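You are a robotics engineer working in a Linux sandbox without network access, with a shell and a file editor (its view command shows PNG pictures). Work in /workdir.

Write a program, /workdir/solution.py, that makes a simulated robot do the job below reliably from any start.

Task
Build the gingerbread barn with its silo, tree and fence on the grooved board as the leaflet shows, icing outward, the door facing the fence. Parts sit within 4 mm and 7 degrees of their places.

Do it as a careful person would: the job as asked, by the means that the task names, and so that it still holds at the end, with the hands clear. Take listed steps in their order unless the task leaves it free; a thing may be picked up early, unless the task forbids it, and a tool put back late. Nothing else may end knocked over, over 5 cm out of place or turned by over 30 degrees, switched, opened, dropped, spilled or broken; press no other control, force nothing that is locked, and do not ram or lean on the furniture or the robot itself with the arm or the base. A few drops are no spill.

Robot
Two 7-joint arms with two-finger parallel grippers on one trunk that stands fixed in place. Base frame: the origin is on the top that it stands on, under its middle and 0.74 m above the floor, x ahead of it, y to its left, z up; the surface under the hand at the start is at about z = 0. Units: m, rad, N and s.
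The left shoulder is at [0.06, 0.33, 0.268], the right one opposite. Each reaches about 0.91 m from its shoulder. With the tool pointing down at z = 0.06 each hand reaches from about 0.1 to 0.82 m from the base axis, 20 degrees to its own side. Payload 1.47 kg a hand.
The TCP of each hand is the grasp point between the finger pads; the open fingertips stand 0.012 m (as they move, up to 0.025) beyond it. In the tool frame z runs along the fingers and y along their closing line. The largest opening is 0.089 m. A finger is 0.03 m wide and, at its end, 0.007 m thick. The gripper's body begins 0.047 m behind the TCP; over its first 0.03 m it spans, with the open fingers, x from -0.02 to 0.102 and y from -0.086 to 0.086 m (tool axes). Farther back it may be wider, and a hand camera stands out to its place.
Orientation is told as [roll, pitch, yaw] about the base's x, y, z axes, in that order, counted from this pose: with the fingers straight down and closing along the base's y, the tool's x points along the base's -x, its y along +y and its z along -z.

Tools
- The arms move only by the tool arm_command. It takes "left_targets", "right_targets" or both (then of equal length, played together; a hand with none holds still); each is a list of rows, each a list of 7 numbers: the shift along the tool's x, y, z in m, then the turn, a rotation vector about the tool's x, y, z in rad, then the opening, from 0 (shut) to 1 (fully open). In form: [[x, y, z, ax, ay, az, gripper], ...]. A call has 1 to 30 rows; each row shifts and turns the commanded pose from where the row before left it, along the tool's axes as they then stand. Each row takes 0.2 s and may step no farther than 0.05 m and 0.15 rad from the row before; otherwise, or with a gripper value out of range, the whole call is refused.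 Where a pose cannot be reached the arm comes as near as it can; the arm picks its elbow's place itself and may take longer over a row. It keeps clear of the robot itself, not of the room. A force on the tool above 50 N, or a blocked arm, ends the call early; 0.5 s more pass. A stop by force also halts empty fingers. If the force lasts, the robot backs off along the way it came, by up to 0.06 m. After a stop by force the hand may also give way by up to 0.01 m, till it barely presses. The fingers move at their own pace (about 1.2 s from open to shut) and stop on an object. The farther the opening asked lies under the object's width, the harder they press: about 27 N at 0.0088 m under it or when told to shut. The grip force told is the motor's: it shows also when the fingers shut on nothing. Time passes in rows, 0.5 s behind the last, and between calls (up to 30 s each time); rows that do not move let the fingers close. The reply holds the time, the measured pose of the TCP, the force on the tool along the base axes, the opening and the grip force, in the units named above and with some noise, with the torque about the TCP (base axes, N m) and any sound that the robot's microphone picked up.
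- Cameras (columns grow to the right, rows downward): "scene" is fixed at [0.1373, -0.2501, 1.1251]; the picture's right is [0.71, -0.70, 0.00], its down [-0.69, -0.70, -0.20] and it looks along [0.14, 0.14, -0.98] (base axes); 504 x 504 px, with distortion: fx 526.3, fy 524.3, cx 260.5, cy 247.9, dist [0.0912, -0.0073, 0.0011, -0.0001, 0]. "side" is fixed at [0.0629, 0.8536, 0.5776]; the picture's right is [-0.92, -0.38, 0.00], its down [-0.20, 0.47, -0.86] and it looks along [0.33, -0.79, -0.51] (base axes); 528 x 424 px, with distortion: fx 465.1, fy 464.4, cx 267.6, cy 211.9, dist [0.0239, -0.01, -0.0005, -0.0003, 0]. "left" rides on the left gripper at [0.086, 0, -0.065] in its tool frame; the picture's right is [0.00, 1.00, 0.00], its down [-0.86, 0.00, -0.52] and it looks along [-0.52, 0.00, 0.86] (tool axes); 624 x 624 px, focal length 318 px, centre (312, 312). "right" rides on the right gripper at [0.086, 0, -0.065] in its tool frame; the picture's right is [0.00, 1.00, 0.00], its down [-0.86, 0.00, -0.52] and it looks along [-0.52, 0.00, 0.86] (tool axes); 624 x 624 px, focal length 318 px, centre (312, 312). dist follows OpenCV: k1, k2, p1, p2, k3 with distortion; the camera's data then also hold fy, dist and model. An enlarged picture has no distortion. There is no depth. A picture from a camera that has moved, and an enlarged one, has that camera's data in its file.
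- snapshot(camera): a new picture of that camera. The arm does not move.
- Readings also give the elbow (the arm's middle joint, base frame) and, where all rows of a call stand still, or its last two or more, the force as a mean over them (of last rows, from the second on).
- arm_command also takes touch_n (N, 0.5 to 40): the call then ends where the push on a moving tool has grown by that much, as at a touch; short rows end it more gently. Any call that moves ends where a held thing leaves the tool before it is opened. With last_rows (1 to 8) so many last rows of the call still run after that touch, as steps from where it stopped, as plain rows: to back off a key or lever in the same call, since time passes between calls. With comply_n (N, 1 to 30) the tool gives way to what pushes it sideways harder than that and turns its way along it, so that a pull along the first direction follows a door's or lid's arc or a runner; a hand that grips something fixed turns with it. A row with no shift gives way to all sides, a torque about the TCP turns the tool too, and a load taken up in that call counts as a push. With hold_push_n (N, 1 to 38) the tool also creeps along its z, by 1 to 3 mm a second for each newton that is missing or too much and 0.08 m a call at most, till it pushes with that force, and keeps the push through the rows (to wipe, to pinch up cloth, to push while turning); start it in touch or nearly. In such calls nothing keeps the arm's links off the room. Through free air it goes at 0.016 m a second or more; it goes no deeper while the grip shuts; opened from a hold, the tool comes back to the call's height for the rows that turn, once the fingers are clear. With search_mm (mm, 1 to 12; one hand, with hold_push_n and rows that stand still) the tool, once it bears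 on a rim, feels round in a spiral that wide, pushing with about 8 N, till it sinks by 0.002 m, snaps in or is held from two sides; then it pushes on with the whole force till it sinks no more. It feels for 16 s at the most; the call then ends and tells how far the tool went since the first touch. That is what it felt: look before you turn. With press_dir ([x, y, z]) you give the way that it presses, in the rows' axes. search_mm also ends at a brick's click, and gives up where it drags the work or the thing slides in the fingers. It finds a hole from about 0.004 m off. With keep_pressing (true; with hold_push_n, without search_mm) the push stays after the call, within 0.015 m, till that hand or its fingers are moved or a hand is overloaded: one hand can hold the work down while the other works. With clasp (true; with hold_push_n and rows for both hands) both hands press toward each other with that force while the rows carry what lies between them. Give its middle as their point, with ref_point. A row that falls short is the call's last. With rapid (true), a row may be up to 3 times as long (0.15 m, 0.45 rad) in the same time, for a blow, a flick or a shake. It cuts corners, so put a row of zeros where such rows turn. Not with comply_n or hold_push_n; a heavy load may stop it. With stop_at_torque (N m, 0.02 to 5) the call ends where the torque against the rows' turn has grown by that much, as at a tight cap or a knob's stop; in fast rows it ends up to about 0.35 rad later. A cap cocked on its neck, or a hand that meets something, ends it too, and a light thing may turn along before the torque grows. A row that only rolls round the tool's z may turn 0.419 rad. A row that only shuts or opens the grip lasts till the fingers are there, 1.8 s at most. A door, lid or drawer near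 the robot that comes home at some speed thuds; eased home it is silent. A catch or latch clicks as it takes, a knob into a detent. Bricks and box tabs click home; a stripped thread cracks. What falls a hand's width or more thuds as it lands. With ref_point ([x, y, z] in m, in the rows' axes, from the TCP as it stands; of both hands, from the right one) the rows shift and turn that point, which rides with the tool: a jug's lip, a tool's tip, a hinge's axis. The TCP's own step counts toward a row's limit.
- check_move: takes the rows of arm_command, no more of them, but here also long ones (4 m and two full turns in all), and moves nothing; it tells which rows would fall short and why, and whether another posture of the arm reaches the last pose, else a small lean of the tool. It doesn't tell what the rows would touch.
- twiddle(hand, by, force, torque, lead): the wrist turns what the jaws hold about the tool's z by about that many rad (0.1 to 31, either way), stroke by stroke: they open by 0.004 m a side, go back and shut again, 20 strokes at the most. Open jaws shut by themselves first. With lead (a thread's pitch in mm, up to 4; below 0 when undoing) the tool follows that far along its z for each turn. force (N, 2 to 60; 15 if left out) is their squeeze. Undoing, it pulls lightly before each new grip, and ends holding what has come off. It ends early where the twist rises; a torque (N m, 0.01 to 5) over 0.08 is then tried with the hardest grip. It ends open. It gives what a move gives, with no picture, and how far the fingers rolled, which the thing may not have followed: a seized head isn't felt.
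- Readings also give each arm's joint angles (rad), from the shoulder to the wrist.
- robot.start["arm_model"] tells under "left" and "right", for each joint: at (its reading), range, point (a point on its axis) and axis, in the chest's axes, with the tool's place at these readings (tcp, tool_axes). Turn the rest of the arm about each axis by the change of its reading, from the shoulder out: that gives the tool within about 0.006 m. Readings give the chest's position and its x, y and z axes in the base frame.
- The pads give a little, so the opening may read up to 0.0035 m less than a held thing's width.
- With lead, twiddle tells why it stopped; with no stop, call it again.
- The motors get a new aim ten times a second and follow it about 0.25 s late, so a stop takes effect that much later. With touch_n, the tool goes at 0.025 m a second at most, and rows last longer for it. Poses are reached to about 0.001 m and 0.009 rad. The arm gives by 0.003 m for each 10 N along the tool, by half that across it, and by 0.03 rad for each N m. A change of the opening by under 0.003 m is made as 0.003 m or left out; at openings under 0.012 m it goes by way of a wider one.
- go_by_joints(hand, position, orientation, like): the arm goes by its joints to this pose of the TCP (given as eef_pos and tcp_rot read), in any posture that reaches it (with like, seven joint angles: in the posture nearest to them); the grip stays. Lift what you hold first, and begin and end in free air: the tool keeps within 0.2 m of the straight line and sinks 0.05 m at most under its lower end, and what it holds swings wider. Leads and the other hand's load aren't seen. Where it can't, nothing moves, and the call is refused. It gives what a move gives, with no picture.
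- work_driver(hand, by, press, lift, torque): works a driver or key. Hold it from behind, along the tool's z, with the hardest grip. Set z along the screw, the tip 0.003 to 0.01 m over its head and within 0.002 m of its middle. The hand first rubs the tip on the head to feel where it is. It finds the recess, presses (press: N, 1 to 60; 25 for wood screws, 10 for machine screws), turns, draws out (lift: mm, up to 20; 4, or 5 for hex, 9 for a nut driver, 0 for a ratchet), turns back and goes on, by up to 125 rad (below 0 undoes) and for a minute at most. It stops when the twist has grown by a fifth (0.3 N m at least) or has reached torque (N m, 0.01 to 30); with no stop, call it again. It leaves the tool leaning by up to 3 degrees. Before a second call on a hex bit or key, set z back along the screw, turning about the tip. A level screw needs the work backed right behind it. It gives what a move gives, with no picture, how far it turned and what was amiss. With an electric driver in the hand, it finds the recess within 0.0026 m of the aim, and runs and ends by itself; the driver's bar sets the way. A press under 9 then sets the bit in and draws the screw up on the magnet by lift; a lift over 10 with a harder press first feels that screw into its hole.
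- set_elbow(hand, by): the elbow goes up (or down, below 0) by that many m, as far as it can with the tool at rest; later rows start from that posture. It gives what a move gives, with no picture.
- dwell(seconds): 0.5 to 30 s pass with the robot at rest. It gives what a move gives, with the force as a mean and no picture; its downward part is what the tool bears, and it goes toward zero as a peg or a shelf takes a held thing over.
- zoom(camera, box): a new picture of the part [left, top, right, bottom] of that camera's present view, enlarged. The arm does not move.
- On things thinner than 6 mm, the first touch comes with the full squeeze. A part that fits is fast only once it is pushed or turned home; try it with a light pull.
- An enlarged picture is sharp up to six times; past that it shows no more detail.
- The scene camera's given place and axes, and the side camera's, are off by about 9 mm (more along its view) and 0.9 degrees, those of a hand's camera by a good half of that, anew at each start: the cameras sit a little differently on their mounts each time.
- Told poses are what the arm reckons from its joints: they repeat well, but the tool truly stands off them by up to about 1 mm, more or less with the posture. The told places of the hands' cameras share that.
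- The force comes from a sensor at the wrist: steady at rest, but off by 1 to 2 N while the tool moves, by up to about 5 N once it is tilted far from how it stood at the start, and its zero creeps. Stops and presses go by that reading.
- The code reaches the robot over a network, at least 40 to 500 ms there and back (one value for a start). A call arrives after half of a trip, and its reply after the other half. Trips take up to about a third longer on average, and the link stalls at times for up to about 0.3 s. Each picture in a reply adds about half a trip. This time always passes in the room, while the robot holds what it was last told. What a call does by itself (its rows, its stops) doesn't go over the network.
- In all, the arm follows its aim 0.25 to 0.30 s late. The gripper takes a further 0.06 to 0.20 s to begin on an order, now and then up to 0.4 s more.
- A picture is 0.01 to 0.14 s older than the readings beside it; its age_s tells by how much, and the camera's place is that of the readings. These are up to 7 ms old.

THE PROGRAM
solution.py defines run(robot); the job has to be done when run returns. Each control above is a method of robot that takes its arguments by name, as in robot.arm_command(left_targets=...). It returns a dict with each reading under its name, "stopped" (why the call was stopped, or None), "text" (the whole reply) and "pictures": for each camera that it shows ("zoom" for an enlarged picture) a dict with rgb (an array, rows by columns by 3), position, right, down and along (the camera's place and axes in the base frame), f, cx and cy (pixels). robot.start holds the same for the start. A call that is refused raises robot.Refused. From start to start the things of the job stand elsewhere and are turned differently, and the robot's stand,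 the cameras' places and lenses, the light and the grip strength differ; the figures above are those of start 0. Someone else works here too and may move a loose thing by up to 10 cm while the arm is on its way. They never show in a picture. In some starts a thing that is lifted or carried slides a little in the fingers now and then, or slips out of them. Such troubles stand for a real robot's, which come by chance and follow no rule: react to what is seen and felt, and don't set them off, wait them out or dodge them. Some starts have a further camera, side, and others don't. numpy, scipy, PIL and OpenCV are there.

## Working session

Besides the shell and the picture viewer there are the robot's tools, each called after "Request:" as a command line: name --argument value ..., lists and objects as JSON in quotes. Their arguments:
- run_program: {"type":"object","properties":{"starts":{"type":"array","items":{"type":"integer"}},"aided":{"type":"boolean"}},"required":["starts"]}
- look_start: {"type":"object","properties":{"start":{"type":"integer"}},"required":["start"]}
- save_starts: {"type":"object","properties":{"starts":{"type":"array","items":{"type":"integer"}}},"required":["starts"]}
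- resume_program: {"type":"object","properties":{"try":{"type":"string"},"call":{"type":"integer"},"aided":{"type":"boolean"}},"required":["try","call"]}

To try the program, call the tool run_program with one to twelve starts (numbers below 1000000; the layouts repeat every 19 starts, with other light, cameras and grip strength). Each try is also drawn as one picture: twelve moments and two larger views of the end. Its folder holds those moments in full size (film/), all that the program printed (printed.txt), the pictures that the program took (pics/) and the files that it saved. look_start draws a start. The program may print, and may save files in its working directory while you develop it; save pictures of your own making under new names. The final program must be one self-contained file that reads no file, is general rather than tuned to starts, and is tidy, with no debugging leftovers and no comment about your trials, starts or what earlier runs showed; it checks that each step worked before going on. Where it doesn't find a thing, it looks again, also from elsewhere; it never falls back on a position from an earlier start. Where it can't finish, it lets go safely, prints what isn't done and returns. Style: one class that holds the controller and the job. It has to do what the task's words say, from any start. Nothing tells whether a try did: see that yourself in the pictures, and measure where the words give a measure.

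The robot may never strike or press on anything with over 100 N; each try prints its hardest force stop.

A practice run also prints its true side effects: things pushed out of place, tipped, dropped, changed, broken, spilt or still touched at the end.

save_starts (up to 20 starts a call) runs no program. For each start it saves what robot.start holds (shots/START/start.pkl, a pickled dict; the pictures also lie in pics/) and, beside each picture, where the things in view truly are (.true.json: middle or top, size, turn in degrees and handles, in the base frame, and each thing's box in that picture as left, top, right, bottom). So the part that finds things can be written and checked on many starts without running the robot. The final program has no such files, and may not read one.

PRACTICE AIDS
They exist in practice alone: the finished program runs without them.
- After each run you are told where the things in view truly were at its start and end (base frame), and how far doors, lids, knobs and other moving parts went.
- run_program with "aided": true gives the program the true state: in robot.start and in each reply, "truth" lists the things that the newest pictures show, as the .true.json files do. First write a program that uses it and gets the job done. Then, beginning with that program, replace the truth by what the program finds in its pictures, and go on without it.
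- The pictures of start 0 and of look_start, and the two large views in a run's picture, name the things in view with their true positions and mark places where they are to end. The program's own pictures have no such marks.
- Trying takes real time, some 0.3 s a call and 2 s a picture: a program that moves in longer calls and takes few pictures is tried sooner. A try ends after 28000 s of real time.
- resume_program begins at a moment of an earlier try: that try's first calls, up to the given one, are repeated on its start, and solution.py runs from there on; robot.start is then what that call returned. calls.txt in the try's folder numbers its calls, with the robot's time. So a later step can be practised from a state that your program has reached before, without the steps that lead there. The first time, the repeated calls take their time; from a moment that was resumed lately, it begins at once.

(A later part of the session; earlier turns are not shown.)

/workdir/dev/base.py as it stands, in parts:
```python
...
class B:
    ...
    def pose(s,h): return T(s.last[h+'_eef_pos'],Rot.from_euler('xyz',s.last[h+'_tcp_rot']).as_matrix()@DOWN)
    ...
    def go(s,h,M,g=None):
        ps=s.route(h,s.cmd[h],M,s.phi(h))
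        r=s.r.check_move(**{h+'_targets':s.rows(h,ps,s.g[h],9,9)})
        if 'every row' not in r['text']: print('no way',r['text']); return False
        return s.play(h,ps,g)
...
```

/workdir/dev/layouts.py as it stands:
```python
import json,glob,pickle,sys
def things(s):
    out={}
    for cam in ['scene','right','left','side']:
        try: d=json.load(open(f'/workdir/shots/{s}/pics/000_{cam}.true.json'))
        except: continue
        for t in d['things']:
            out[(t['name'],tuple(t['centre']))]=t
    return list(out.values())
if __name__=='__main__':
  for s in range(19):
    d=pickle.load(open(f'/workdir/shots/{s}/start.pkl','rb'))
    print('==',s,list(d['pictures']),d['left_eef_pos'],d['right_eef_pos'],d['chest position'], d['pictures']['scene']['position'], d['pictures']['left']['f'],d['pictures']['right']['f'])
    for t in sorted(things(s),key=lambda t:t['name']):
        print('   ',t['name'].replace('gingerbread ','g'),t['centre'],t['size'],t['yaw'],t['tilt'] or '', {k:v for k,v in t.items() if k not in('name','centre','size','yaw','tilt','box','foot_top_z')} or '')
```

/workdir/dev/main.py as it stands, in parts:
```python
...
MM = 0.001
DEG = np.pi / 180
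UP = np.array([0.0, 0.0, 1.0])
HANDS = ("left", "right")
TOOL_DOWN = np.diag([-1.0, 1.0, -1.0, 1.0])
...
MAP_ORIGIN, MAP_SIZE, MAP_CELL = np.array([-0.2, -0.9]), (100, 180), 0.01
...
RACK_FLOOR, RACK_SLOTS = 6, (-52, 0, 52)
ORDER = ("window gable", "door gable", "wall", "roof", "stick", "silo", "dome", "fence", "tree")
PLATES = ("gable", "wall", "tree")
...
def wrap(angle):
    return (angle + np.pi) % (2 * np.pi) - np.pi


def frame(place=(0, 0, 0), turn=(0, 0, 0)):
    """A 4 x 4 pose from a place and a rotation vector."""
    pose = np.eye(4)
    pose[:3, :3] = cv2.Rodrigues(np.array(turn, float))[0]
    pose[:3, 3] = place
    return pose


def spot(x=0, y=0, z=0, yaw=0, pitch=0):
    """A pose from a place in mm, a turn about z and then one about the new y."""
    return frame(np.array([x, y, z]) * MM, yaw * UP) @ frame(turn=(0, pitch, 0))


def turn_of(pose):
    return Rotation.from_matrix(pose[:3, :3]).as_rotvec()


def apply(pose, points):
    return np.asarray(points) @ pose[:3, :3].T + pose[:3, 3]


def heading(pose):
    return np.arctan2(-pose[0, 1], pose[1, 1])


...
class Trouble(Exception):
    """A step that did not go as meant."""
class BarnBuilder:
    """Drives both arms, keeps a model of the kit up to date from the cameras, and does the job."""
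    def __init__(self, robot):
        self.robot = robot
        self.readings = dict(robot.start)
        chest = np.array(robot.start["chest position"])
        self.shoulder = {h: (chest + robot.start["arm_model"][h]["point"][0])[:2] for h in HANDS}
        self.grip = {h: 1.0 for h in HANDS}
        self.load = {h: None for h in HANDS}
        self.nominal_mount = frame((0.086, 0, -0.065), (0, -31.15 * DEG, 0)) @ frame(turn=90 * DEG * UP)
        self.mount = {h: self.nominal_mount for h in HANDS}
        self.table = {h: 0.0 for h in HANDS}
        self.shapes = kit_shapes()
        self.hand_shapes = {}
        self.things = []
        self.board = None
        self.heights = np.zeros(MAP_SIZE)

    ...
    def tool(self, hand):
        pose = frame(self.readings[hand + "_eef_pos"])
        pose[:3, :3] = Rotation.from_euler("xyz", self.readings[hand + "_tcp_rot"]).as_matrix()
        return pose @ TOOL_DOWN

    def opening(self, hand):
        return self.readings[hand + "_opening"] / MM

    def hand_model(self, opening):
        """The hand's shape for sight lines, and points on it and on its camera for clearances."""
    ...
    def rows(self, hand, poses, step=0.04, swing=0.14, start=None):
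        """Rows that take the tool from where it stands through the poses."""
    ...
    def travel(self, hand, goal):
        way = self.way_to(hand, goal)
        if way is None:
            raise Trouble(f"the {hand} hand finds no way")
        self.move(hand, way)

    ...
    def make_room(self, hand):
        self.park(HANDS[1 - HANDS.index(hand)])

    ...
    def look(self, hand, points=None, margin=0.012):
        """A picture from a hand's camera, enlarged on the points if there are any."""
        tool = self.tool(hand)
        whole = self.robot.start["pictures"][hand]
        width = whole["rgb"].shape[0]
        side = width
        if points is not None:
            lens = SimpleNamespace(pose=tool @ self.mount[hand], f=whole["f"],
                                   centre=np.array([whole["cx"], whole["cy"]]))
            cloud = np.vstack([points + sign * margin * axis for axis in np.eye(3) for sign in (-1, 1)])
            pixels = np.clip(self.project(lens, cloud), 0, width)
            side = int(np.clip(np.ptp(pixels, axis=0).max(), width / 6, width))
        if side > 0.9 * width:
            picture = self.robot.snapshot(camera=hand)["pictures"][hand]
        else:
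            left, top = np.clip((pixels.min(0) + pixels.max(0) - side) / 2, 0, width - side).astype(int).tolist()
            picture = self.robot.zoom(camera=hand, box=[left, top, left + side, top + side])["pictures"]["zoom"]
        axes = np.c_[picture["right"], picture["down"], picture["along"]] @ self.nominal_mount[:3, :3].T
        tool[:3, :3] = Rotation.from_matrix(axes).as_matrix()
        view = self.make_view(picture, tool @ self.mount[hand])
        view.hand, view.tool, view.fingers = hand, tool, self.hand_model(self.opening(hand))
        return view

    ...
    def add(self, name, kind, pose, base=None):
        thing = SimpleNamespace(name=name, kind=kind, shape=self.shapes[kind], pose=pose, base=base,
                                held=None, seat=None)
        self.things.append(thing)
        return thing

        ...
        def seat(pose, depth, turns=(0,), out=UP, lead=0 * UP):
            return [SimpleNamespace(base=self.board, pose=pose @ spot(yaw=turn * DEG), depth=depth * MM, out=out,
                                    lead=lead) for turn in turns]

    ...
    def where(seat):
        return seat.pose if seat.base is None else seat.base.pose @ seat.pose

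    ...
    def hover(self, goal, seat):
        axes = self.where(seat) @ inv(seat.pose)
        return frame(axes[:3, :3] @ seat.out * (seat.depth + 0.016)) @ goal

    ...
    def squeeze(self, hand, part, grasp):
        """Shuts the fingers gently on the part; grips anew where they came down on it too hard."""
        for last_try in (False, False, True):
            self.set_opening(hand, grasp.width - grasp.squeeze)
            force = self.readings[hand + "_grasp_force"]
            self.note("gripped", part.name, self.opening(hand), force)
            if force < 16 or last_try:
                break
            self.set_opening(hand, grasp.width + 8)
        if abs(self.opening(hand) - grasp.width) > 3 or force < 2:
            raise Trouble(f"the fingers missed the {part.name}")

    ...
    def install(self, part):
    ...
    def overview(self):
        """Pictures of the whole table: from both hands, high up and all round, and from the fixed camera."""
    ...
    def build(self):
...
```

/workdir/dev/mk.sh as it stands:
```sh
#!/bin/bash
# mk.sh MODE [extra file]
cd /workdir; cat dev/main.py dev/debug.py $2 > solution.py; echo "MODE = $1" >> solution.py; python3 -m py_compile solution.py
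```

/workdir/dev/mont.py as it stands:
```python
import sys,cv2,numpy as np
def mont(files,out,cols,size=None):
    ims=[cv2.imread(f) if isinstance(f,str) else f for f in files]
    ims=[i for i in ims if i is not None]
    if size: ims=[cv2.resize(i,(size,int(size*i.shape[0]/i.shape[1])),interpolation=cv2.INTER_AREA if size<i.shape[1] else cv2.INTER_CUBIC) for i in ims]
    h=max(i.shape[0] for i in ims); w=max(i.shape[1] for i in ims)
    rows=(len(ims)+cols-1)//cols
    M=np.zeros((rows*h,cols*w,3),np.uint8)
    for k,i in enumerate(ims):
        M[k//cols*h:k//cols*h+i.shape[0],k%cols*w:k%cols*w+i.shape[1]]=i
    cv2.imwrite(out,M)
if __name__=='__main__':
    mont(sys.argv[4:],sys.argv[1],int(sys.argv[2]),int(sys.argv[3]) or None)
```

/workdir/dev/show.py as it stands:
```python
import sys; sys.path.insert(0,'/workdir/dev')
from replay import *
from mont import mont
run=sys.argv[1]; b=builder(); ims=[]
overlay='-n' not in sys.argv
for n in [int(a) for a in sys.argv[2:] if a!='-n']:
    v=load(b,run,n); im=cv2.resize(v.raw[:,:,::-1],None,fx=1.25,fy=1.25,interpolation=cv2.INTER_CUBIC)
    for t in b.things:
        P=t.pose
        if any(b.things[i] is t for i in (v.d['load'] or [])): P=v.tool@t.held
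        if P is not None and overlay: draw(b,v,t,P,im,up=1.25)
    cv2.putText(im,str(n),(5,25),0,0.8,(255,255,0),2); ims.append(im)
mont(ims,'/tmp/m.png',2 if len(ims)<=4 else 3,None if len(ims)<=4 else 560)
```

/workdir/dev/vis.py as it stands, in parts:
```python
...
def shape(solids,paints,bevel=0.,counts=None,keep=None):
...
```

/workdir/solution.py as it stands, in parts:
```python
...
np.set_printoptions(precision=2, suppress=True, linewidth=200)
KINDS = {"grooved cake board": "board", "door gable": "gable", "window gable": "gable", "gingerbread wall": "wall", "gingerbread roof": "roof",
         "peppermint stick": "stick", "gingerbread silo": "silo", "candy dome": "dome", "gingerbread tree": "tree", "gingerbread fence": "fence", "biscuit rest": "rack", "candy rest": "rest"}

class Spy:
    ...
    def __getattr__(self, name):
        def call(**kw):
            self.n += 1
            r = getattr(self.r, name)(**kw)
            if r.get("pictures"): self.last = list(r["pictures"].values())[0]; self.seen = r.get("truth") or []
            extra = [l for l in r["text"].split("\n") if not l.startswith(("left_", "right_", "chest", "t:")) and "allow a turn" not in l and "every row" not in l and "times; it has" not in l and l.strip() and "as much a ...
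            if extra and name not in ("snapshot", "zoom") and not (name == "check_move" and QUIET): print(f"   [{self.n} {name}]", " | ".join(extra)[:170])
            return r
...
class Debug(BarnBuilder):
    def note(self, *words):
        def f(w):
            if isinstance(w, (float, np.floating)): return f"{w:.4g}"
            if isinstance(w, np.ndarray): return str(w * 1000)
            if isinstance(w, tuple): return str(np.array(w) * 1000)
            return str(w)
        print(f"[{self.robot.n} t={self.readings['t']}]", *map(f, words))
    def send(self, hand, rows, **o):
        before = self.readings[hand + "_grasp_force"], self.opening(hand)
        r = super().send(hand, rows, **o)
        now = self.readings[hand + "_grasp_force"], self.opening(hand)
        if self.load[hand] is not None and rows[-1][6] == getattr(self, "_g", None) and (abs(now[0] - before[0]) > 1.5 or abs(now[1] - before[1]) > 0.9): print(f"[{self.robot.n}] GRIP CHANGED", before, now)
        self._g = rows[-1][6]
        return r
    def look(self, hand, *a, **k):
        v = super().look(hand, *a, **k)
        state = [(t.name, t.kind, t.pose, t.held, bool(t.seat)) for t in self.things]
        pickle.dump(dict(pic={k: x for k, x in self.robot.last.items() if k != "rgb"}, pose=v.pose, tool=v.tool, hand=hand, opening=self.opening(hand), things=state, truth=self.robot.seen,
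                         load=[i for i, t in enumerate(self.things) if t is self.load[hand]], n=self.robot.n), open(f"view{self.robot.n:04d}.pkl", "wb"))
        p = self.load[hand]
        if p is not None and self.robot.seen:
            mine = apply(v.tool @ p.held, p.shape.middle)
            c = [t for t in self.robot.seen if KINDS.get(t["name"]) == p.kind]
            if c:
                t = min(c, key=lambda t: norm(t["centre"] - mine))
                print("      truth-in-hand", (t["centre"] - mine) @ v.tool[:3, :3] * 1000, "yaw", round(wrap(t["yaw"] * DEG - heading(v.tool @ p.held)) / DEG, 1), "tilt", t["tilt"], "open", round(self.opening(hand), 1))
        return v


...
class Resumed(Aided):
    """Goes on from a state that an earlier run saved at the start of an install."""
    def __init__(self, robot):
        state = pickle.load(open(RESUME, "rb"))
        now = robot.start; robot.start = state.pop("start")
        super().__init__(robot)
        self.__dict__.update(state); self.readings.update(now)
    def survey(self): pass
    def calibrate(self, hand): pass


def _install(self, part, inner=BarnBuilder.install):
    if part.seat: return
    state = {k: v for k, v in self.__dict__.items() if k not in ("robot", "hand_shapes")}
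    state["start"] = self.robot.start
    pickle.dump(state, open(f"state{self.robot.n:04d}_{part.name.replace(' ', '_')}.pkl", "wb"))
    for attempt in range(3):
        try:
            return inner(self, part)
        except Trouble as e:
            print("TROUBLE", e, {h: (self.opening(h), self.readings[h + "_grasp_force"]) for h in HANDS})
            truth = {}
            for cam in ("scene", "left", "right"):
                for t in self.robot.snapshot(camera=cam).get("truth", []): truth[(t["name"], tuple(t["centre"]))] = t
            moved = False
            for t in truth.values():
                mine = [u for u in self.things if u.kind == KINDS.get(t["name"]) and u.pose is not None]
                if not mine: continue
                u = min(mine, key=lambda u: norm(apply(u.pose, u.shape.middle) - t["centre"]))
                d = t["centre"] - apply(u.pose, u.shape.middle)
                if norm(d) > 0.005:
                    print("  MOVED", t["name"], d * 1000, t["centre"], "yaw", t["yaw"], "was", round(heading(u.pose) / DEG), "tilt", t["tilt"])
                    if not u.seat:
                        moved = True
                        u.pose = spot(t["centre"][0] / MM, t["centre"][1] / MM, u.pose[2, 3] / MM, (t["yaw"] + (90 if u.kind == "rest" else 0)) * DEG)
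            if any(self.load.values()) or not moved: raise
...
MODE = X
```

```bash
cd /workdir && cat > dev/debug.py <<'E'


import pickle, time, traceback, sys
np.set_printoptions(precision=2, suppress=True, linewidth=200)
KINDS = {"grooved cake board": "board", "door gable": "gable", "window gable": "gable", "gingerbread wall": "wall", "gingerbread roof": "roof",
         "peppermint stick": "stick", "gingerbread silo": "silo", "candy dome": "dome", "gingerbread tree": "tree", "gingerbread fence": "fence", "biscuit rest": "rack", "candy rest": "rest"}
LOG = []
QUIET = False


def log(*words):
    LOG.append(" ".join(map(str, words)))
    if len(LOG) % 10 == 0: flush()


def flush():
    open("log.txt", "w").write("\n".join(LOG) + "\n")


class Spy:
    def __init__(self, robot):
        self.r = robot; self.start = robot.start; self.Refused = robot.Refused; self.n = 0; self.seen = []; self.last = None
    def __getattr__(self, name):
        def call(**kw):
            self.n += 1
            r = getattr(self.r, name)(**kw)
            if r.get("pictures"): self.last = list(r["pictures"].values())[0]; self.seen = r.get("truth") or []
            extra = [l for l in r["text"].split("\n") if not l.startswith(("left_", "right_", "chest", "t:")) and "allow a turn" not in l and "every row" not in l and "times; it has" not in l and l.strip() and "as much as was asked" not in l]
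            if extra and name not in ("snapshot", "zoom"): log(f"   [{self.n} {name}]", " | ".join(extra)[:230])
            return r
        return call


class Debug(BarnBuilder):
    def note(self, *words):
        def f(w):
            if isinstance(w, (float, np.floating)): return f"{w:.4g}"
            if isinstance(w, np.ndarray): return str(w * 1000)
            if isinstance(w, tuple): return str(np.array(w) * 1000)
            return str(w)
        log(f"[{self.robot.n} t={self.readings['t']}]", *map(f, words))
    def send(self, hand, rows, **o):
        before = self.readings[hand + "_grasp_force"], self.opening(hand)
        r = super().send(hand, rows, **o)
        now = self.readings[hand + "_grasp_force"], self.opening(hand)
        if self.load[hand] is not None and rows[-1][6] == getattr(self, "_g", None) and (abs(now[0] - before[0]) > 2.5 or abs(now[1] - before[1]) > 0.9): log(f"[{self.robot.n}] GRIP CHANGED", before, now)
        self._g = rows[-1][6]
        return r
    def dump(self, v):
        hand = v.hand
        state = [(t.name, t.kind, t.pose, t.held, bool(t.seat)) for t in self.things]
        pickle.dump(dict(pic={k: x for k, x in self.robot.last.items() if k != "rgb"}, pose=v.pose, tool=getattr(v, "tool", None), hand=hand, opening=hand and self.opening(hand), things=state, truth=self.robot.seen,
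                         load=[i for i, t in enumerate(self.things) if hand and t is self.load[hand]], n=self.robot.n, mount=self.mount, table=self.table), open(f"view{self.robot.n:04d}.pkl", "wb"))
    def make_view(self, *a):
        v = super().make_view(*a)
        self.dump(v)
        return v
    def look(self, hand, *a, **k):
        v = super().look(hand, *a, **k)
        self.dump(v)
        p = self.load[hand]
        if p is not None and self.robot.seen:
            mine = apply(v.tool @ p.held, p.shape.middle)
            c = [t for t in self.robot.seen if KINDS.get(t["name"]) == p.kind]
            if c:
                t = min(c, key=lambda t: norm(t["centre"] - mine))
                log("      truth-in-hand", (t["centre"] - mine) @ v.tool[:3, :3] * 1000, "yaw", round(wrap(t["yaw"] * DEG - heading(v.tool @ p.held)) / DEG, 1), "tilt", t["tilt"], "open", round(self.opening(hand), 1))
        return v


def from_truth(self, truth):
    def pose_of(t):
        kind = KINDS[t["name"]]
        z = 20 if kind == "stick" else t["foot_top_z"][0] / MM
        return spot(t["centre"][0] / MM, t["centre"][1] / MM, z, (t["yaw"] + (90 if kind == "rest" else 0)) * DEG)
    cells = np.stack(np.meshgrid(*map(np.arange, MAP_SIZE), indexing="ij"), -1) * MAP_CELL + MAP_ORIGIN
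    for t in truth:
        kind = KINDS.get(t["name"])
        if kind:
            if not any(u.kind == kind and norm(u.pose[:2, 3] - t["centre"][:2]) < 0.02 for u in self.things):
                self.add(t["name"] if kind == "gable" else kind, kind, pose_of(t))
            continue
        a, b, c = t["size"]; yaw = t["yaw"] * DEG
        u, v = np.moveaxis((cells - t["centre"][:2]) @ [[np.cos(yaw), -np.sin(yaw)], [np.sin(yaw), np.cos(yaw)]], -1, 0)
        h = (abs(u) < a / 2 + 0.005) * (v < b / 2) * np.clip((v + b / 2) / (0.65 * b), 0, 1) * c if "leaflet" in t["name"] else (np.hypot(u, v) < a / 2 + 0.005) * c
        self.heights = np.maximum(self.heights, h)
    self.board = [t for t in self.things if t.kind == "board"][0]
    for t in list(self.things):
        for kind, base, z in (("stick", "rest", 20), ("wall", "rack", 6)):
            if t.kind == kind and not any(u.kind == base and norm(u.pose[:2, 3] - t.pose[:2, 3]) < 0.03 for u in self.things): self.add(base, base, t.pose @ spot(z=-z))
    for t in self.things:
        base = "rest" if t.kind == "stick" else "rack" if t.kind in PLATES + ("fence",) else None
        if base: t.base = min([u for u in self.things if u.kind == base], key=lambda u: norm(u.pose[:3, 3] - t.pose[:3, 3]))


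class Aided(Debug):
    def survey(self):
        self.all_truth = list(self.robot.start["truth"])
        self.overview()
        from_truth(self, self.all_truth[::-1])
        log(sorted(t.name for t in self.things))
    def dump(self, v):
        if self.board is None: self.all_truth += self.robot.seen
        super().dump(v)


def run(robot, cls=None):
    spy = Spy(robot)
    b = None
    try:
        b = (cls or MODE)(spy)
        b.build()
    except Exception as e:
        log(traceback.format_exc())
        print("EXC", repr(e)[:100])
    log("cpu", time.process_time())
    flush()
    print("seated", sum(bool(t.seat) for t in b.things), "hops", sum("lowered" in l for l in LOG), [l[:70] for l in LOG if l.startswith(("TROUBLE", "  MOVED")) or "GRIP CH" in l or "NOT DONE" in l][:4])


class Resuming:
    """Goes on from a state that an earlier run saved at the start of an install."""
    def __init__(self, robot):
        state = pickle.load(open(RESUME, "rb"))
        now = robot.start; robot.start = state.pop("start")
        super().__init__(robot)
        self.__dict__.update(state); self.readings.update(now)
    def survey(self): pass
    def calibrate(self, hand): pass


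class Resumed(Resuming, Aided): pass


def _install(self, part, inner=BarnBuilder.install):
    if part.seat: return
    state = {k: v for k, v in self.__dict__.items() if k not in ("robot", "hand_shapes")}
    state["start"] = {k: v for k, v in self.robot.start.items()}
    pickle.dump(state, open(f"state{self.robot.n:04d}_{part.name.replace(' ', '_')}.pkl", "wb"))
    for attempt in range(3):
        try:
            return inner(self, part)
        except Trouble as e:
            log("TROUBLE", self.robot.n, e, {h: (self.opening(h), self.readings[h + "_grasp_force"]) for h in HANDS})
            truth = {}
            for cam in ("scene", "left", "right"):
                for t in self.robot.snapshot(camera=cam).get("truth", []): truth[(t["name"], tuple(t["centre"]))] = t
            moved = False
            for t in truth.values():
                mine = [u for u in self.things if u.kind == KINDS.get(t["name"]) and u.pose is not None]
                if not mine: continue
                u = min(mine, key=lambda u: norm(apply(u.pose, u.shape.middle) - t["centre"]))
                d = t["centre"] - apply(u.pose, u.shape.middle)
                if norm(d) > 0.005:
                    log("  MOVED", t["name"], d * 1000, t["centre"], "yaw", t["yaw"], "was", round(heading(u.pose) / DEG), "tilt", t["tilt"])
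                    if not u.seat and t["tilt"] in (0, 90 * (u.kind == "stick")):
                        moved = True
                        u.pose = spot(t["centre"][0] / MM, t["centre"][1] / MM, u.pose[2, 3] / MM, (t["yaw"] + (90 if u.kind == "rest" else 0)) * DEG)
            if any(self.load.values()): raise
            if not moved:
                if part.kind in ("gable", "silo"): raise
                return
Aided.install = _install
E
cat > dev/dry.py <<'E'
"""Offline dry run of the planner with a kinematic stand-in for the arms."""
import sys,os; sys.path.insert(0,'/workdir/dev'); os.chdir('/tmp')
exec(open('/workdir/dev/main.py').read()+open('/workdir/dev/debug.py').read())
exec("class K:\n"+open('/workdir/dev/kin2.txt').read())
from layouts import things
class Fake:
    Refused=KeyError
    def __init__(s,n): s.start=pickle.load(open(f'/workdir/shots/{n}/start.pkl','rb')); s.n=0
class Dry(K,BarnBuilder):
    out=[]
    def note(self,*w):
        if w[0]=='plan': self.out.append(f"{w[1][:4]}:{w[2][0]}{'*' if w[3] else ''}{w[4] or ''}/{w[5]:.1f}"+(f"@{w[6]:.0f}" if w[6] else ''))
    def follow(self,hand,poses):
        q=np.array(self.readings[hand+'_joint angles']); last=self.tool(hand)
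        for row in self.rows(hand,poses,0.08,0.4):
            last=last@frame(row[:3],row[3:6])
            q=q*[1,1,0.8,1,1,1,1]
            q=self.joints_for(hand,last,q)
            if q is None: self.why='ik'; return None
            skin=apply(last,self.hand_model(30).skin[::4])
            for c,r in [(b,0.065) for b in self.shoulder.values()]+[(np.array([-0.03,0]),0.05)]:
                if ((norm(skin[:,:2]-c,axis=1)<r)&(skin[:,2]<0.4)).any(): self.why='base'; return None
        return q
    def can_reach(self,hand,poses): self.robot.n+=1; return self.follow(hand,poses) is not None
    def move(self,hand,poses,*a,**k):
        q=self.follow(hand,poses)
        if q is None: raise Trouble('move '+self.why)
        self.readings[hand+'_joint angles']=q; self.readings[hand+'_eef_pos']=poses[-1][:3,3]
        self.readings[hand+'_tcp_rot']=Rotation.from_matrix((poses[-1]@inv(TOOL_DOWN))[:3,:3]).as_euler('xyz')
    def look(self,hand,*a): self.looks+=1; return 1
    def adjust_mount(self,hand,views): self.out.append(f"cal{len(views)}")
    def pick(self,hand,part,grasp):
        self.travel(hand,part.pose@grasp.pose@spot(z=-80)); self.move(hand,[part.pose@grasp.pose]); part.held=inv(grasp.pose); part.pose=part.base=None; self.load[hand]=part
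        self.move(hand,[frame(0.02*UP)@self.tool(hand)])
    def place(self,hand,seat):
        part=self.load[hand]; g=self.where(seat)@inv(part.held); self.travel(hand,self.hover(g,seat)); self.move(hand,[g])
        part.pose,part.base=self.where(seat),seat.base; part.seat=seat if seat.base is self.board else None
    def set_opening(self,*a): pass
    def inspect(self,*a): pass
for n in map(int,sys.argv[1:]) if sys.argv[1:] else range(19):
    b=Dry(Fake(n)); b.out=[]; b.looks=0; t0=time.time()
    from_truth(b,things(n))
    try:
        for h in HANDS: b.move(h,[frame((0.47-b.tool(h)[2,3])*UP)@b.tool(h)])
        for h in HANDS: b.calibrate(h)
        for name in ORDER:
            for part in [t for t in b.things if t.name==name]: b.install(part)
    except Trouble as e: b.out.append('!!'+str(e))
    print(n,' '.join(b.out),f"({b.robot.n} checks, {time.time()-t0:.0f}s)",flush=True)
E
(python3 dev/dry.py 0 1 2 3 4 5 6 7 8 > /tmp/d1.txt 2>&1 & python3 dev/dry.py 9 10 11 12 13 14 15 16 17 18 > /tmp/d2.txt 2>&1; wait); cat /tmp/d1.txt /tmp/d2.txt
```

```text
0 cal6 cal6 wind:r/0.4 door:l/0.1 wall:l/0.1 wall:l/0.5 roof:r/3.3@28 roof:r/3.4@15 stic:l/2.9 silo:r/0.0 dome:r/2.3 fenc:l/3.5@12 tree:l/2.6 (52 checks, 2s)
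1 cal6 cal6 wind:r/0.5 door:l/0.3 wall:l/0.4 wall:r/1.1 roof:l/2.7@15 roof:r/4.6@28 stic:l/4.0 silo:r1/2.0@15 dome:r/5.3@28 fenc:l/3.4@12 tree:r/3.2 (56 checks, 3s)
2 cal6 cal6 wind:l1/9.2@50 door:l/2.7 wall:l1/2.8 wall:r/4.9@20 roof:r/2.1 roof:r/4.4@28 stic:l2/6.2 silo:l*3/4.0@15 silo:l/1.1 dome:r/4.1@15 fenc:r/3.4@12 tree:r/4.1@20 (140 checks, 21s)
3 cal6 cal6 wind:r/0.2 door:l/1.4 wall:r/2.9 wall:l/0.5 roof:l/2.4@15 roof:l/3.0@15 stic:l/3.0 silo:r1/0.0 dome:r/2.3 fenc:l/6.8@25 tree:r/2.5 (54 checks, 2s)
4 cal6 cal6 wind:r/0.3 door:l/0.3 wall:l/0.4 wall:r/0.6 roof:l/2.1 roof:l/3.7@15 stic:l/3.0 silo:l/1.7@15 dome:l/4.4@15 fenc:l/2.6 tree:l/2.2 (50 checks, 2s)
5 cal6 cal6 wind:l/0.4 door:l/0.1 wall:l/0.2 wall:l/0.3 roof:l/2.4@15 roof:l/2.8@15 stic:l/3.0 silo:r/1.2@15 dome:r/2.2 fenc:l/2.9 tree:r/2.2 (51 checks, 2s)
6 cal6 cal6 wind:r/0.1 door:l/0.4 wall:l/2.3 wall:r/0.5 roof:l/2.1 roof:r/4.4@28 stic:l/2.9 silo:r/1.5@15 dome:r/3.8@15 fenc:l/5.3@25 tree:r1/2.9 (56 checks, 2s)
7 cal6 cal6 wind:r/0.1 door:l/1.9@20 wall:r/2.3 wall:r/0.4 roof:l/2.2 !!move base (32 checks, 1s)
8 cal6 cal6 wind:l/0.3 door:l/0.4 wall:l/1.6 wall:r/0.4 roof:l/2.2 roof:r/5.5@28 stic:l/3.0 silo:l/1.1 dome:l/2.2 fenc:l/4.8@12 tree:l/2.3 (52 checks, 2s)
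9 cal6 cal6 wind:r/0.6 door:l/2.6 wall:r/3.4 wall:l/0.5 roof:l/2.1 roof:r2/3.3@28 stic:l/3.2 silo:r3/0.5 dome:r/2.7 fenc:l/7.7@25 tree:l/2.3 (68 checks, 3s)
10 cal6 cal6 wind:l/0.4 door:r/0.3 wall:r/0.9 wall:l/0.4 roof:l/2.2 roof:r/2.1 stic:l/3.0 silo:r/0.0 dome:r/2.2 fenc:r/3.3 tree:l/2.1 (54 checks, 3s)
11 cal6 cal6 wind:l/0.5 door:l/3.5@20 wall:l/3.4 wall:r/1.4 roof:l/2.2 roof:r*4/5.7@28 stic:l/4.1 silo:l/0.0 dome:l/2.2 fenc:l/9.8@25 fenc:r/3.6 tree:l/2.2 (102 checks, 4s)
12 cal6 cal6 wind:l/0.3 door:l/0.1 wall:l/0.2 wall:l/0.3 roof:r/2.3 roof:l/3.4 stic:l/3.1 silo:r/0.2 dome:l/2.2 fenc:l/3.6 tree:r/2.2 (57 checks, 3s)
13 cal6 cal6 wind:l/0.1 door:l/0.6 wall:l/3.1 wall:l/0.5 roof:l/2.4@15 roof:l/2.6@15 stic:l/3.0 silo:r/0.0 dome:l/2.2 fenc:l/6.0@25 tree:r/3.3 (57 checks, 3s)
14 cal6 cal6 wind:r/0.2 door:l/0.2 wall:l/3.1 wall:r/0.2 roof:l/2.4@15 roof:r1/5.0@28 stic:l/3.0 silo:r/0.9 dome:r/3.2 fenc:l/5.6@25 tree:r1/4.8 (57 checks, 3s)
15 cal6 cal6 wind:l/0.4 door:l/0.5 wall:l/0.2 wall:l/0.4 roof:l/2.1 roof:r/2.1 stic:l/2.9 silo:r/0.0 dome:l/2.2 fenc:l/5.2 tree:r/2.2 (53 checks, 3s)
16 cal6 cal6 wind:r/0.1 door:l/0.2 wall:l/0.1 wall:r/0.5 roof:l/2.3@15 roof:r/2.4@15 stic:l/3.0 silo:r/1.2@15 dome:r/2.3 fenc:l/2.7 tree:l/2.3 (54 checks, 3s)
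17 cal6 cal6 wind:r/0.8 door:l/0.3 wall:r/1.7 wall:l/0.6 roof:l/2.2 roof:r*5/2.7 !!the right hand finds no way (49 checks, 2s)
18 cal6 cal6 wind:l/0.5 door:l/0.1 wall:l/0.2 wall:r/0.5 roof:r*5/4.3@28 roof:l/3.9 stic:l/2.9 silo:l/0.0 dome:l/2.6 fenc:l/4.2 tree:r/2.1 (61 checks, 3s)
```

```bash
cd /workdir && dev/mk.sh Aided
```

```text
(no output)
```

Request:
run_program --starts '[1,2]' --aided true

```text
start 1: the program ran to its end; ended at 357 s after 236 calls; force stops 0; side effects: gb front is still touched; picture: runs/026_start1/film.png
truly, at the start (base frame, m): grooved cake board middle [0.203, 0.157, 0.01], turned 86.0 degrees; door gable middle [0.395, 0.346, 0.055], turned -100.0 degrees; window gable middle [0.418, -0.079, 0.055], turned -114.0 degrees; gingerbread wall middle [0.344, 0.355, 0.034], turned -100.0 degrees; gingerbread roof middle [0.198, 0.504, 0.012], turned -140.0 degrees; gingerbread wall middle [0.371, -0.059, 0.034], turned -114.0 degrees; gingerbread roof middle [0.133, -0.126, 0.012], turned -164.0 degrees; peppermint stick middle [0.485, 0.44, 0.02], turned -174.0 degrees; gingerbread silo middle [0.392, -0.193, 0.043], turned 122.0 degrees; candy dome middle [0.21, -0.274, 0.015], turned 164.0 degrees; gingerbread tree middle [0.323, -0.038, 0.044], turned -114.0 degrees; gingerbread fence middle [0.293, 0.365, 0.025], turned -100.0 degrees; biscuit rest middle [0.344, 0.355, 0.009], turned -100.0 degrees; biscuit rest middle [0.371, -0.059, 0.009], turned -114.0 degrees; gingerbread leaflet middle [0.585, 0.146, 0.133], turned -92.0 degrees; candy rest middle [0.485, 0.44, 0.01], turned -84.0 degrees
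truly, at the end (base frame, m): grooved cake board middle [0.203, 0.157, 0.01], turned 86.0 degrees; door gable middle [0.225, 0.119, 0.064], turned 86.0 degrees; window gable middle [0.129, 0.125, 0.057], turned -95.0 degrees; gingerbread wall middle [0.344, 0.355, 0.034], turned -100.0 degrees; gingerbread roof middle [0.198, 0.504, 0.012], turned -140.0 degrees; gingerbread wall middle [0.371, -0.059, 0.034], turned -114.0 degrees; gingerbread roof middle [0.133, -0.126, 0.012], turned -164.0 degrees; peppermint stick middle [0.485, 0.44, 0.02], turned -174.0 degrees; gingerbread silo middle [0.392, -0.193, 0.043], turned 122.0 degrees; candy dome middle [0.21, -0.274, 0.015], turned 164.0 degrees; gingerbread tree middle [0.323, -0.038, 0.044], turned -114.0 degrees; gingerbread fence middle [0.293, 0.365, 0.025], turned -100.0 degrees; biscuit rest middle [0.371, -0.059, 0.009], turned -114.0 degrees; biscuit rest middle [0.344, 0.355, 0.009], turned -100.0 degrees; gingerbread leaflet middle [0.585, 0.146, 0.133], turned -92.0 degrees; candy rest middle [0.485, 0.44, 0.01], turned -84.0 degrees
EXC Trouble('the door gable does not go in')
seated 1 hops 25 ['[160] GRIP CHANGED (27.1, 6.0) (14.5, 6.0)', "TROUBLE 233 the door gable does not go in {'left': (6.0, 14.8), 'right", '  MOVED door gable [  2.9    0.55 -16.75] [0.225, 0.119, 0.064] yaw 86']

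start 2: the program ran to its end; ended at 326 s after 247 calls; force stops 0; side effects: none; picture: runs/026_start2/film.png
truly, at the start (base frame, m): grooved cake board middle [0.228, -0.262, 0.01], turned 92.0 degrees; door gable middle [0.35, -0.072, 0.055], turned -87.0 degrees; window gable middle [0.275, -0.496, 0.055], turned -79.0 degrees; gingerbread wall middle [0.298, -0.075, 0.034], turned -87.0 degrees; gingerbread roof middle [0.428, 0.073, 0.012], turned -89.0 degrees; gingerbread wall middle [0.224, -0.506, 0.034], turned -79.0 degrees; gingerbread roof middle [-0.007, -0.501, 0.012], turned -162.0 degrees; peppermint stick middle [0.241, 0.062, 0.02], turned -177.0 degrees; gingerbread silo middle [-0.036, -0.274, 0.043], turned -50.0 degrees; candy dome middle [0.231, -0.684, 0.015], turned 15.0 degrees; gingerbread tree middle [0.172, -0.516, 0.044], turned -79.0 degrees; gingerbread fence middle [0.246, -0.077, 0.025], turned -87.0 degrees; gingerbread leaflet middle [0.508, -0.23, 0.133], turned -91.0 degrees; biscuit rest middle [0.298, -0.075, 0.009], turned -87.0 degrees; candy rest middle [0.241, 0.062, 0.01], turned -87.0 degrees; biscuit rest middle [0.224, -0.506, 0.009], turned -79.0 degrees
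truly, at the end (base frame, m): grooved cake board middle [0.228, -0.262, 0.01], turned 92.0 degrees; door gable middle [0.35, -0.072, 0.055], turned -87.0 degrees; window gable middle [0.275, -0.497, 0.055], turned 101.0 degrees; gingerbread wall middle [0.298, -0.075, 0.034], turned -87.0 degrees; gingerbread roof middle [0.428, 0.073, 0.012], turned -89.0 degrees; gingerbread wall middle [0.224, -0.506, 0.034], turned -79.0 degrees; gingerbread roof middle [-0.007, -0.501, 0.012], turned -162.0 degrees; peppermint stick middle [0.241, 0.062, 0.02], turned -177.0 degrees; gingerbread silo middle [-0.036, -0.274, 0.043], turned -50.0 degrees; candy dome middle [0.231, -0.684, 0.015], turned 15.0 degrees; gingerbread tree middle [0.173, -0.516, 0.044], turned -79.0 degrees; gingerbread fence middle [0.246, -0.077, 0.025], turned -87.0 degrees; biscuit rest middle [0.224, -0.506, 0.009], turned -79.0 degrees; mixing bowl middle [0.485, -0.75, 0.058], turned -90.0 degrees; gingerbread leaflet middle [0.508, -0.23, 0.133], turned -91.0 degrees
EXC Trouble('the window gable does not get to its place')
seated 0 hops 3 ["TROUBLE 244 the window gable does not get to its place {'left': (17.6,"]
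```

```bash
cd /workdir; cat > dev/p.sh <<'E'
#!/bin/bash
# p.sh RUN [grep pattern] [width]
sed 's/  */ /g' /workdir/runs/$1/log.txt | cut -c1-${3:-150} | grep -E "${2:-.}"
E
dev/p.sh 026_start1 | grep -v "arm_command\]" | head -60;  dev/p.sh 026_start2 "plan|check_move|TROUBLE" 200 | cut -c1-175 | awk 'NR<14 || /plan/'
```

```text
['board', 'dome', 'door gable', 'fence', 'rack', 'rack', 'rest', 'roof', 'roof', 'silo', 'stick', 'tree', 'wall', 'wall', 'window gable']
[64 t=105.2] calibrated left 6 0.8939 [ 0.03 0.69 0. -0.02 0.01 -7.03 3.07 -0.07 -0.18 -2.09 8.28 -7.78]
[87 t=144.8] calibrated right 6 0.8024 [-0.09 -0.16 0.02 -0.01 0.01 -0.7 1.3 -3.42 3.73 -4.88 0.04 3.27]
[88 t=144.8] plan window gable right False 0 0.5403 0
[95 t=157.6] refine window gable 0.9875 [ 0.78 -0.33 0.38] [-2.24 -4.49 8.57]
[99 t=165.0] gripped window gable 6 23.3
[103 t=169.9] gripped window gable 6 27.8
[107 t=175.1] gripped window gable 6 27.1
 truth-in-hand [0.08 0.11 0.38] yaw 0.6 tilt 0 open 6.0
[111 t=182.5] refine board 0.8274 [ 0.66 -0.03 -0.03] [1.35 0.28 1.77]
 truth-in-hand [0.08 0.1 0.38] yaw 0.6 tilt 0 open 6.0
[112 t=182.5] in hand window gable 0.9268 [-0.37 0.83 0.94] [-15.5 -2.12 -4.66]
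[112 t=182.5] near seat 0.8004 [-0.02 0.05 -0. ]
[115 t=189.4] lowered window gable 0 True 9.888 [0. 0.] [-0.67 0.88 9.89]
[118 t=194.9] lowered window gable 1 True 10.89 [-1.1 0. ] [-1.22 0.14 10.89]
[121 t=200.3] lowered window gable 2 True 10.99 [1.1 0. ] [ 0.93 -0.11 10.99]
 truth-in-hand [ 0.03 -0.51 0.19] yaw -0.1 tilt 1 open 6.0
[123 t=201.6] in hand window gable 0.878 [-1.44 0.35 1.23] [ -2.91 -18.13 -6.11]
[123 t=201.6] near seat 0.8864 [-0.04 0.24 -0. ]
[126 t=207.5] lowered window gable 3 True 10.69 [-0.55 0.96] [-0.76 0.82 10.69]
[129 t=212.4] lowered window gable 4 True 12.19 [-0.55 -0.96] [-1.77 -1.45 12.19]
[132 t=220.2] lowered window gable 5 True 0.3893 [0.55 0.96] [0.21 1.61 0.39]
[136 t=224.8] refine board 0.845 [-0.01 -0.43 -0.17] [ 2.1 0.89 -2.16]
[136 t=224.8] inspect window gable 1 [ 0.11 0.14 -0.08] [ 1.71 -1.13 -6.41]
[140 t=234.6] plan door gable left False 0 0.3121 0
[147 t=245.4] refine door gable 0.9907 [ 0. 0.18 -0.25] [-0.62 -2.19 -5.21]
[151 t=252.8] gripped door gable 6.5 22.4
[155 t=258.3] gripped door gable 6 26.9
[159 t=263.5] gripped door gable 6 27.1
[160] GRIP CHANGED (27.1, 6.0) (14.5, 6.0)
 truth-in-hand [-1.46 0.64 18.25] yaw 0.2 tilt 1 open 6.0
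[164 t=273.8] refine board 0.7167 [-0.44 0.06 -0.05] [ 1.77 2.71 -0.03]
 truth-in-hand [-1.46 0.64 18.25] yaw 0.2 tilt 1 open 6.0
[165 t=273.8] in hand door gable 0.8431 [-0.98 0.56 3.31] [ 5.34 -28.36 4.5 ]
[165 t=273.8] near seat 0.7624 [-0.03 0.18 -0. ]
[168 t=278.4] lowered door gable 0 True 18.58 [0. 0.] [-0.54 -0.48 18.58]
[171 t=282.3] lowered door gable 1 True 17.78 [-1.1 0. ] [-1.84 -0.21 17.78]
[174 t=286.1] lowered door gable 2 True 18.48 [1.1 0. ] [-0.74 -1.07 18.48]
 truth-in-hand [-1.81 0.13 17.25] yaw 0.4 tilt 1 open 6.0
[176 t=287.5] in hand door gable 0.7857 [1.88 0.6 1.36] [0.41 6.2 3. ]
[176 t=287.5] near seat 0.7981 [ 0.03 -0. -0. ]
[179 t=291.8] lowered door gable 3 True 18.28 [-0.55 0.96] [-0.48 1.04 18.28]
[182 t=295.5] lowered door gable 4 True 17.78 [-0.55 -0.96] [-0.81 -1.28 17.78]
[185 t=299.4] lowered door gable 5 True 17.98 [0.55 0.96] [-0.32 0.18 17.98]
 truth-in-hand [-0.99 -1.58 16.66] yaw 0.4 tilt 2 open 6.0
[187 t=300.7] in hand door gable 0.7753 [ 0.93 -0. 1.4 ] [ 2.1 -9.06 -2.57]
[187 t=300.7] near seat 0.7601 [ 0.06 0.37 -0. ]
[189 t=303.6] lowered door gable 6 True 18.38 [ 0.55 -0.96] [-0.23 -1.58 18.38]
[192 t=307.5] lowered door gable 7 True 17.68 [-1.65 0.96] [-1.53 0.44 17.68]
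[195 t=311.4] lowered door gable 8 True 17.48 [-1.65 -0.96] [-1.61 -0.98 17.48]
 truth-in-hand [-1.67 -0.63 17.06] yaw 0.4 tilt 0 open 6.0
[197 t=312.7] in hand door gable 0.8132 [-1.42 -0.05 2.11] [ -2.01 -38.36 -0.37]
[197 t=312.7] near seat 0.7703 [ 0.05 0.09 -0. ]
[200 t=317.1] lowered door gable 9 True 18.19 [1.65 0.96] [-0.14 0.44 18.19]
[203 t=320.9] lowered door gable 10 True 18.69 [ 1.65 -0.96] [ 0.79 -0.68 18.69]
[206 t=324.7] lowered door gable 11 True 17.48 [-2.2 0. ] [-1.53 -0.61 17.48]
 truth-in-hand [-1.53 -0.22 16.76] yaw 0.1 tilt 1 open 6.0
[208 t=326.1] in hand door gable 0.9011 [-0.79 0.02 2.27] [ -1.11 -29.98 -0.87]
[208 t=326.1] near seat 0.7701 [ 0.48 -0.08 -0. ]
[210 t=328.9] lowered door gable 12 True 18.09 [2.2 0. ] [-0.61 -0.45 18.09]
 [52 check_move] left hand would fall short: row 8, 9 (row 8: the arm would meet the other arm; short by 0.015 m and 0.105 rad; no clear posture reaches the last pose from her
 [53 check_move] left hand would fall short: row 24, 25 (row 24: the arm would meet the other arm; short by 0.016 m and 0.035 rad; no clear posture reaches the last pose from 
 [54 check_move] left hand would fall short: row 5, 6, 7, 8, 9 (row 5: the arm would meet the other arm; short by 0.035 m and 0.14 rad; no clear posture reaches the last pose 
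 [55 check_move] left hand would fall short: row 23, 24, 25 (row 23: the arm would meet the other arm; short by 0.08 m and 0.14 rad; no clear posture reaches the last pose fro
 [56 check_move] left hand would fall short: row 8, 9 (row 8: the arm would meet the other arm; short by 0.007 m and 0.087 rad; no clear posture reaches the last pose from her
 [57 check_move] left hand would fall short: row 24, 25 (row 24: the arm would meet the other arm; short by 0.029 m and 0.07 rad; no clear posture reaches the last pose from h
 [58 check_move] left hand would fall short: row 7, 8, 9 (row 7: the arm would meet the other arm; short by 0.015 m and 0.105 rad; no clear posture reaches the last pose from 
 [59 check_move] left hand would fall short: row 24, 25 (row 24: the arm is stretched; short by 0.04 m and 0.07 rad; no clear posture reaches the last pose from here; it does 
 [60 check_move] left hand would fall short: row 6, 7, 8, 9 (row 6: the arm would meet the other arm; short by 0.007 m and 0.052 rad; no clear posture reaches the last pose fr
 [61 check_move] left hand would fall short: row 23, 24, 25 (row 23: the arm would meet the other arm; short by 0.01 m and 0.017 rad; no clear posture reaches the last pose fr
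 [71 check_move] left hand would fall short: row 8, 9 (row 8: the arm is stretched; short by 0.007 m and 0.035 rad; no clear posture reaches the last pose from here; it does w
 [72 check_move] left hand would fall short: row 24, 25 (row 24: the arm is stretched; short by 0.036 m and 0.052 rad; no clear posture reaches the last pose from here; it doe
 [73 check_move] left hand would fall short: row 6, 7, 8, 9 (row 6: the arm would meet the other arm; short by 0.018 m and 0.087 rad; no clear posture reaches the last pose fr
[120 t=160.4] plan window gable right False 0 7.69 0
[162 t=212.5] plan window gable right False 0 8.174 0
[214 t=279.9] plan window gable right False 0 7.69 0
```

```bash
cd /workdir && python3 dev/show.py runs/026_start1 112 123 165 176 2>&1 | tail -3
```

```text
(no output)
```

View /tmp/m.png

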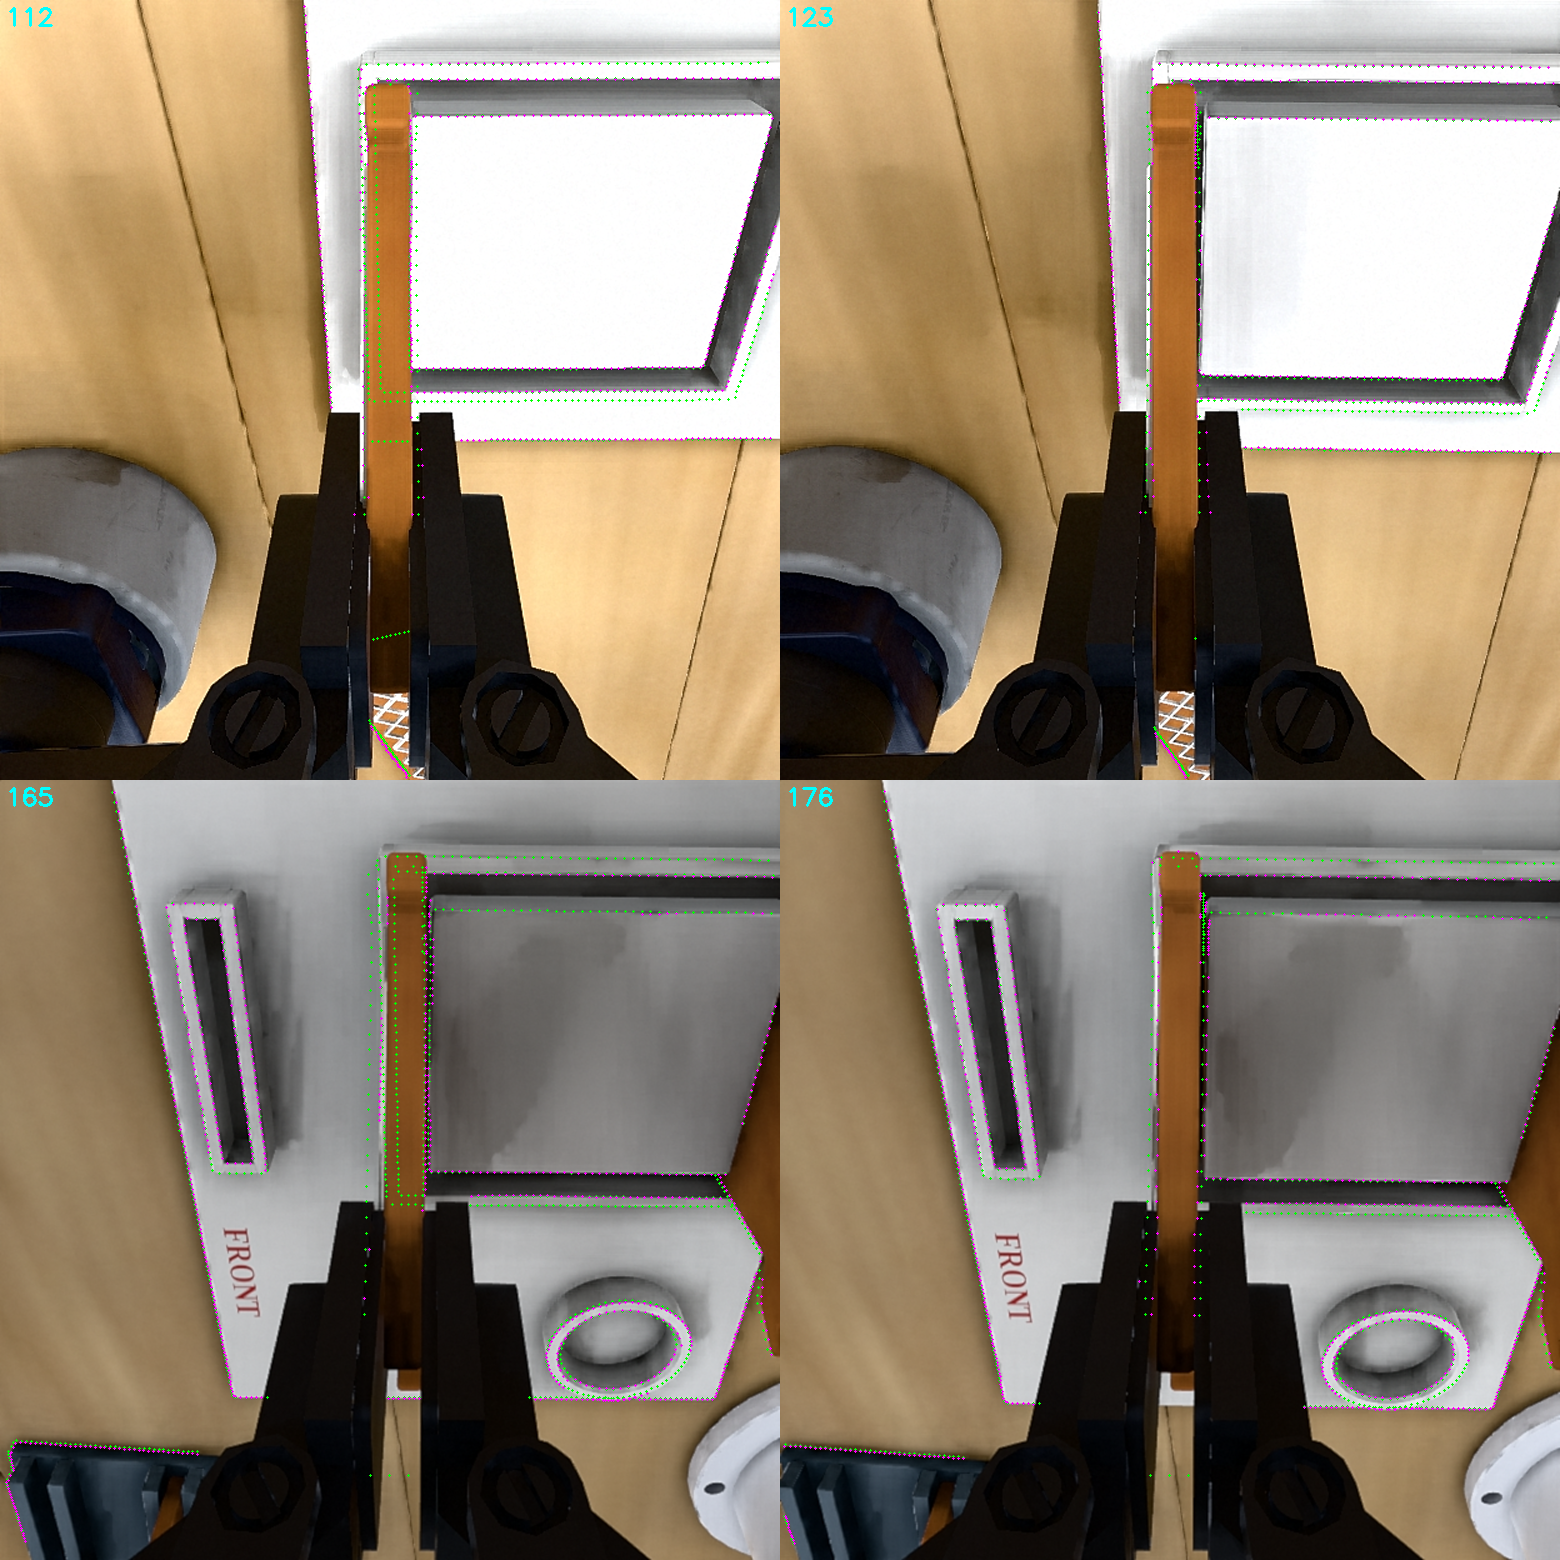

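```bash
cd /workdir && cat > dev/x_acc.py <<'E'
class X(Aided):
    def build(self):
        rng = np.random.default_rng(0)
        for hand, place, yaw in (("right", (0.15, 0.11, 0.2), 86), ("left", (0.33, 0.1, 0.2), 170)):
            self.grip[hand] = 0.2
            self.make_room(hand)
            base = frame(place, yaw * DEG * UP) @ TOOL_DOWN
            self.travel(hand, base)
            for mode in "AB":
                out = []
                for k in range(8):
                    aside = np.append(rng.uniform(-1.5, 1.5, 2) * MM, 0)
                    def at(h, extra=0):
                        p = self.tool(hand); p[:3, 3] = base[:3, 3] + aside + h * MM * UP + extra; return p
                    def err(h): return np.round((self.tool(hand)[:3, 3] - at(h)[:3, 3]) / MM, 1)
                    self.move(hand, [at(24)])
                    self.move(hand, [at(17)])
                    e1 = err(17)
                    if mode == "A":
                        self.send(hand, self.rows(hand, [at(14)], 0.002) + self.rows(hand, [at(11)], 0.0006, start=at(14)), touch_n=5)
                    else:
                        self.move(hand, [at(14)])
                        e1 = err(14)
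                        self.send(hand, self.rows(hand, [at(11)], 0.0006), touch_n=5)
                    e2 = err(11)
                    r = np.round(turn_of(self.tool(hand) @ inv(base)) * 1000)
                    log(hand, mode, e1, e2, r)
E
dev/mk.sh X dev/x_acc.py
```

```text
(no output)
```

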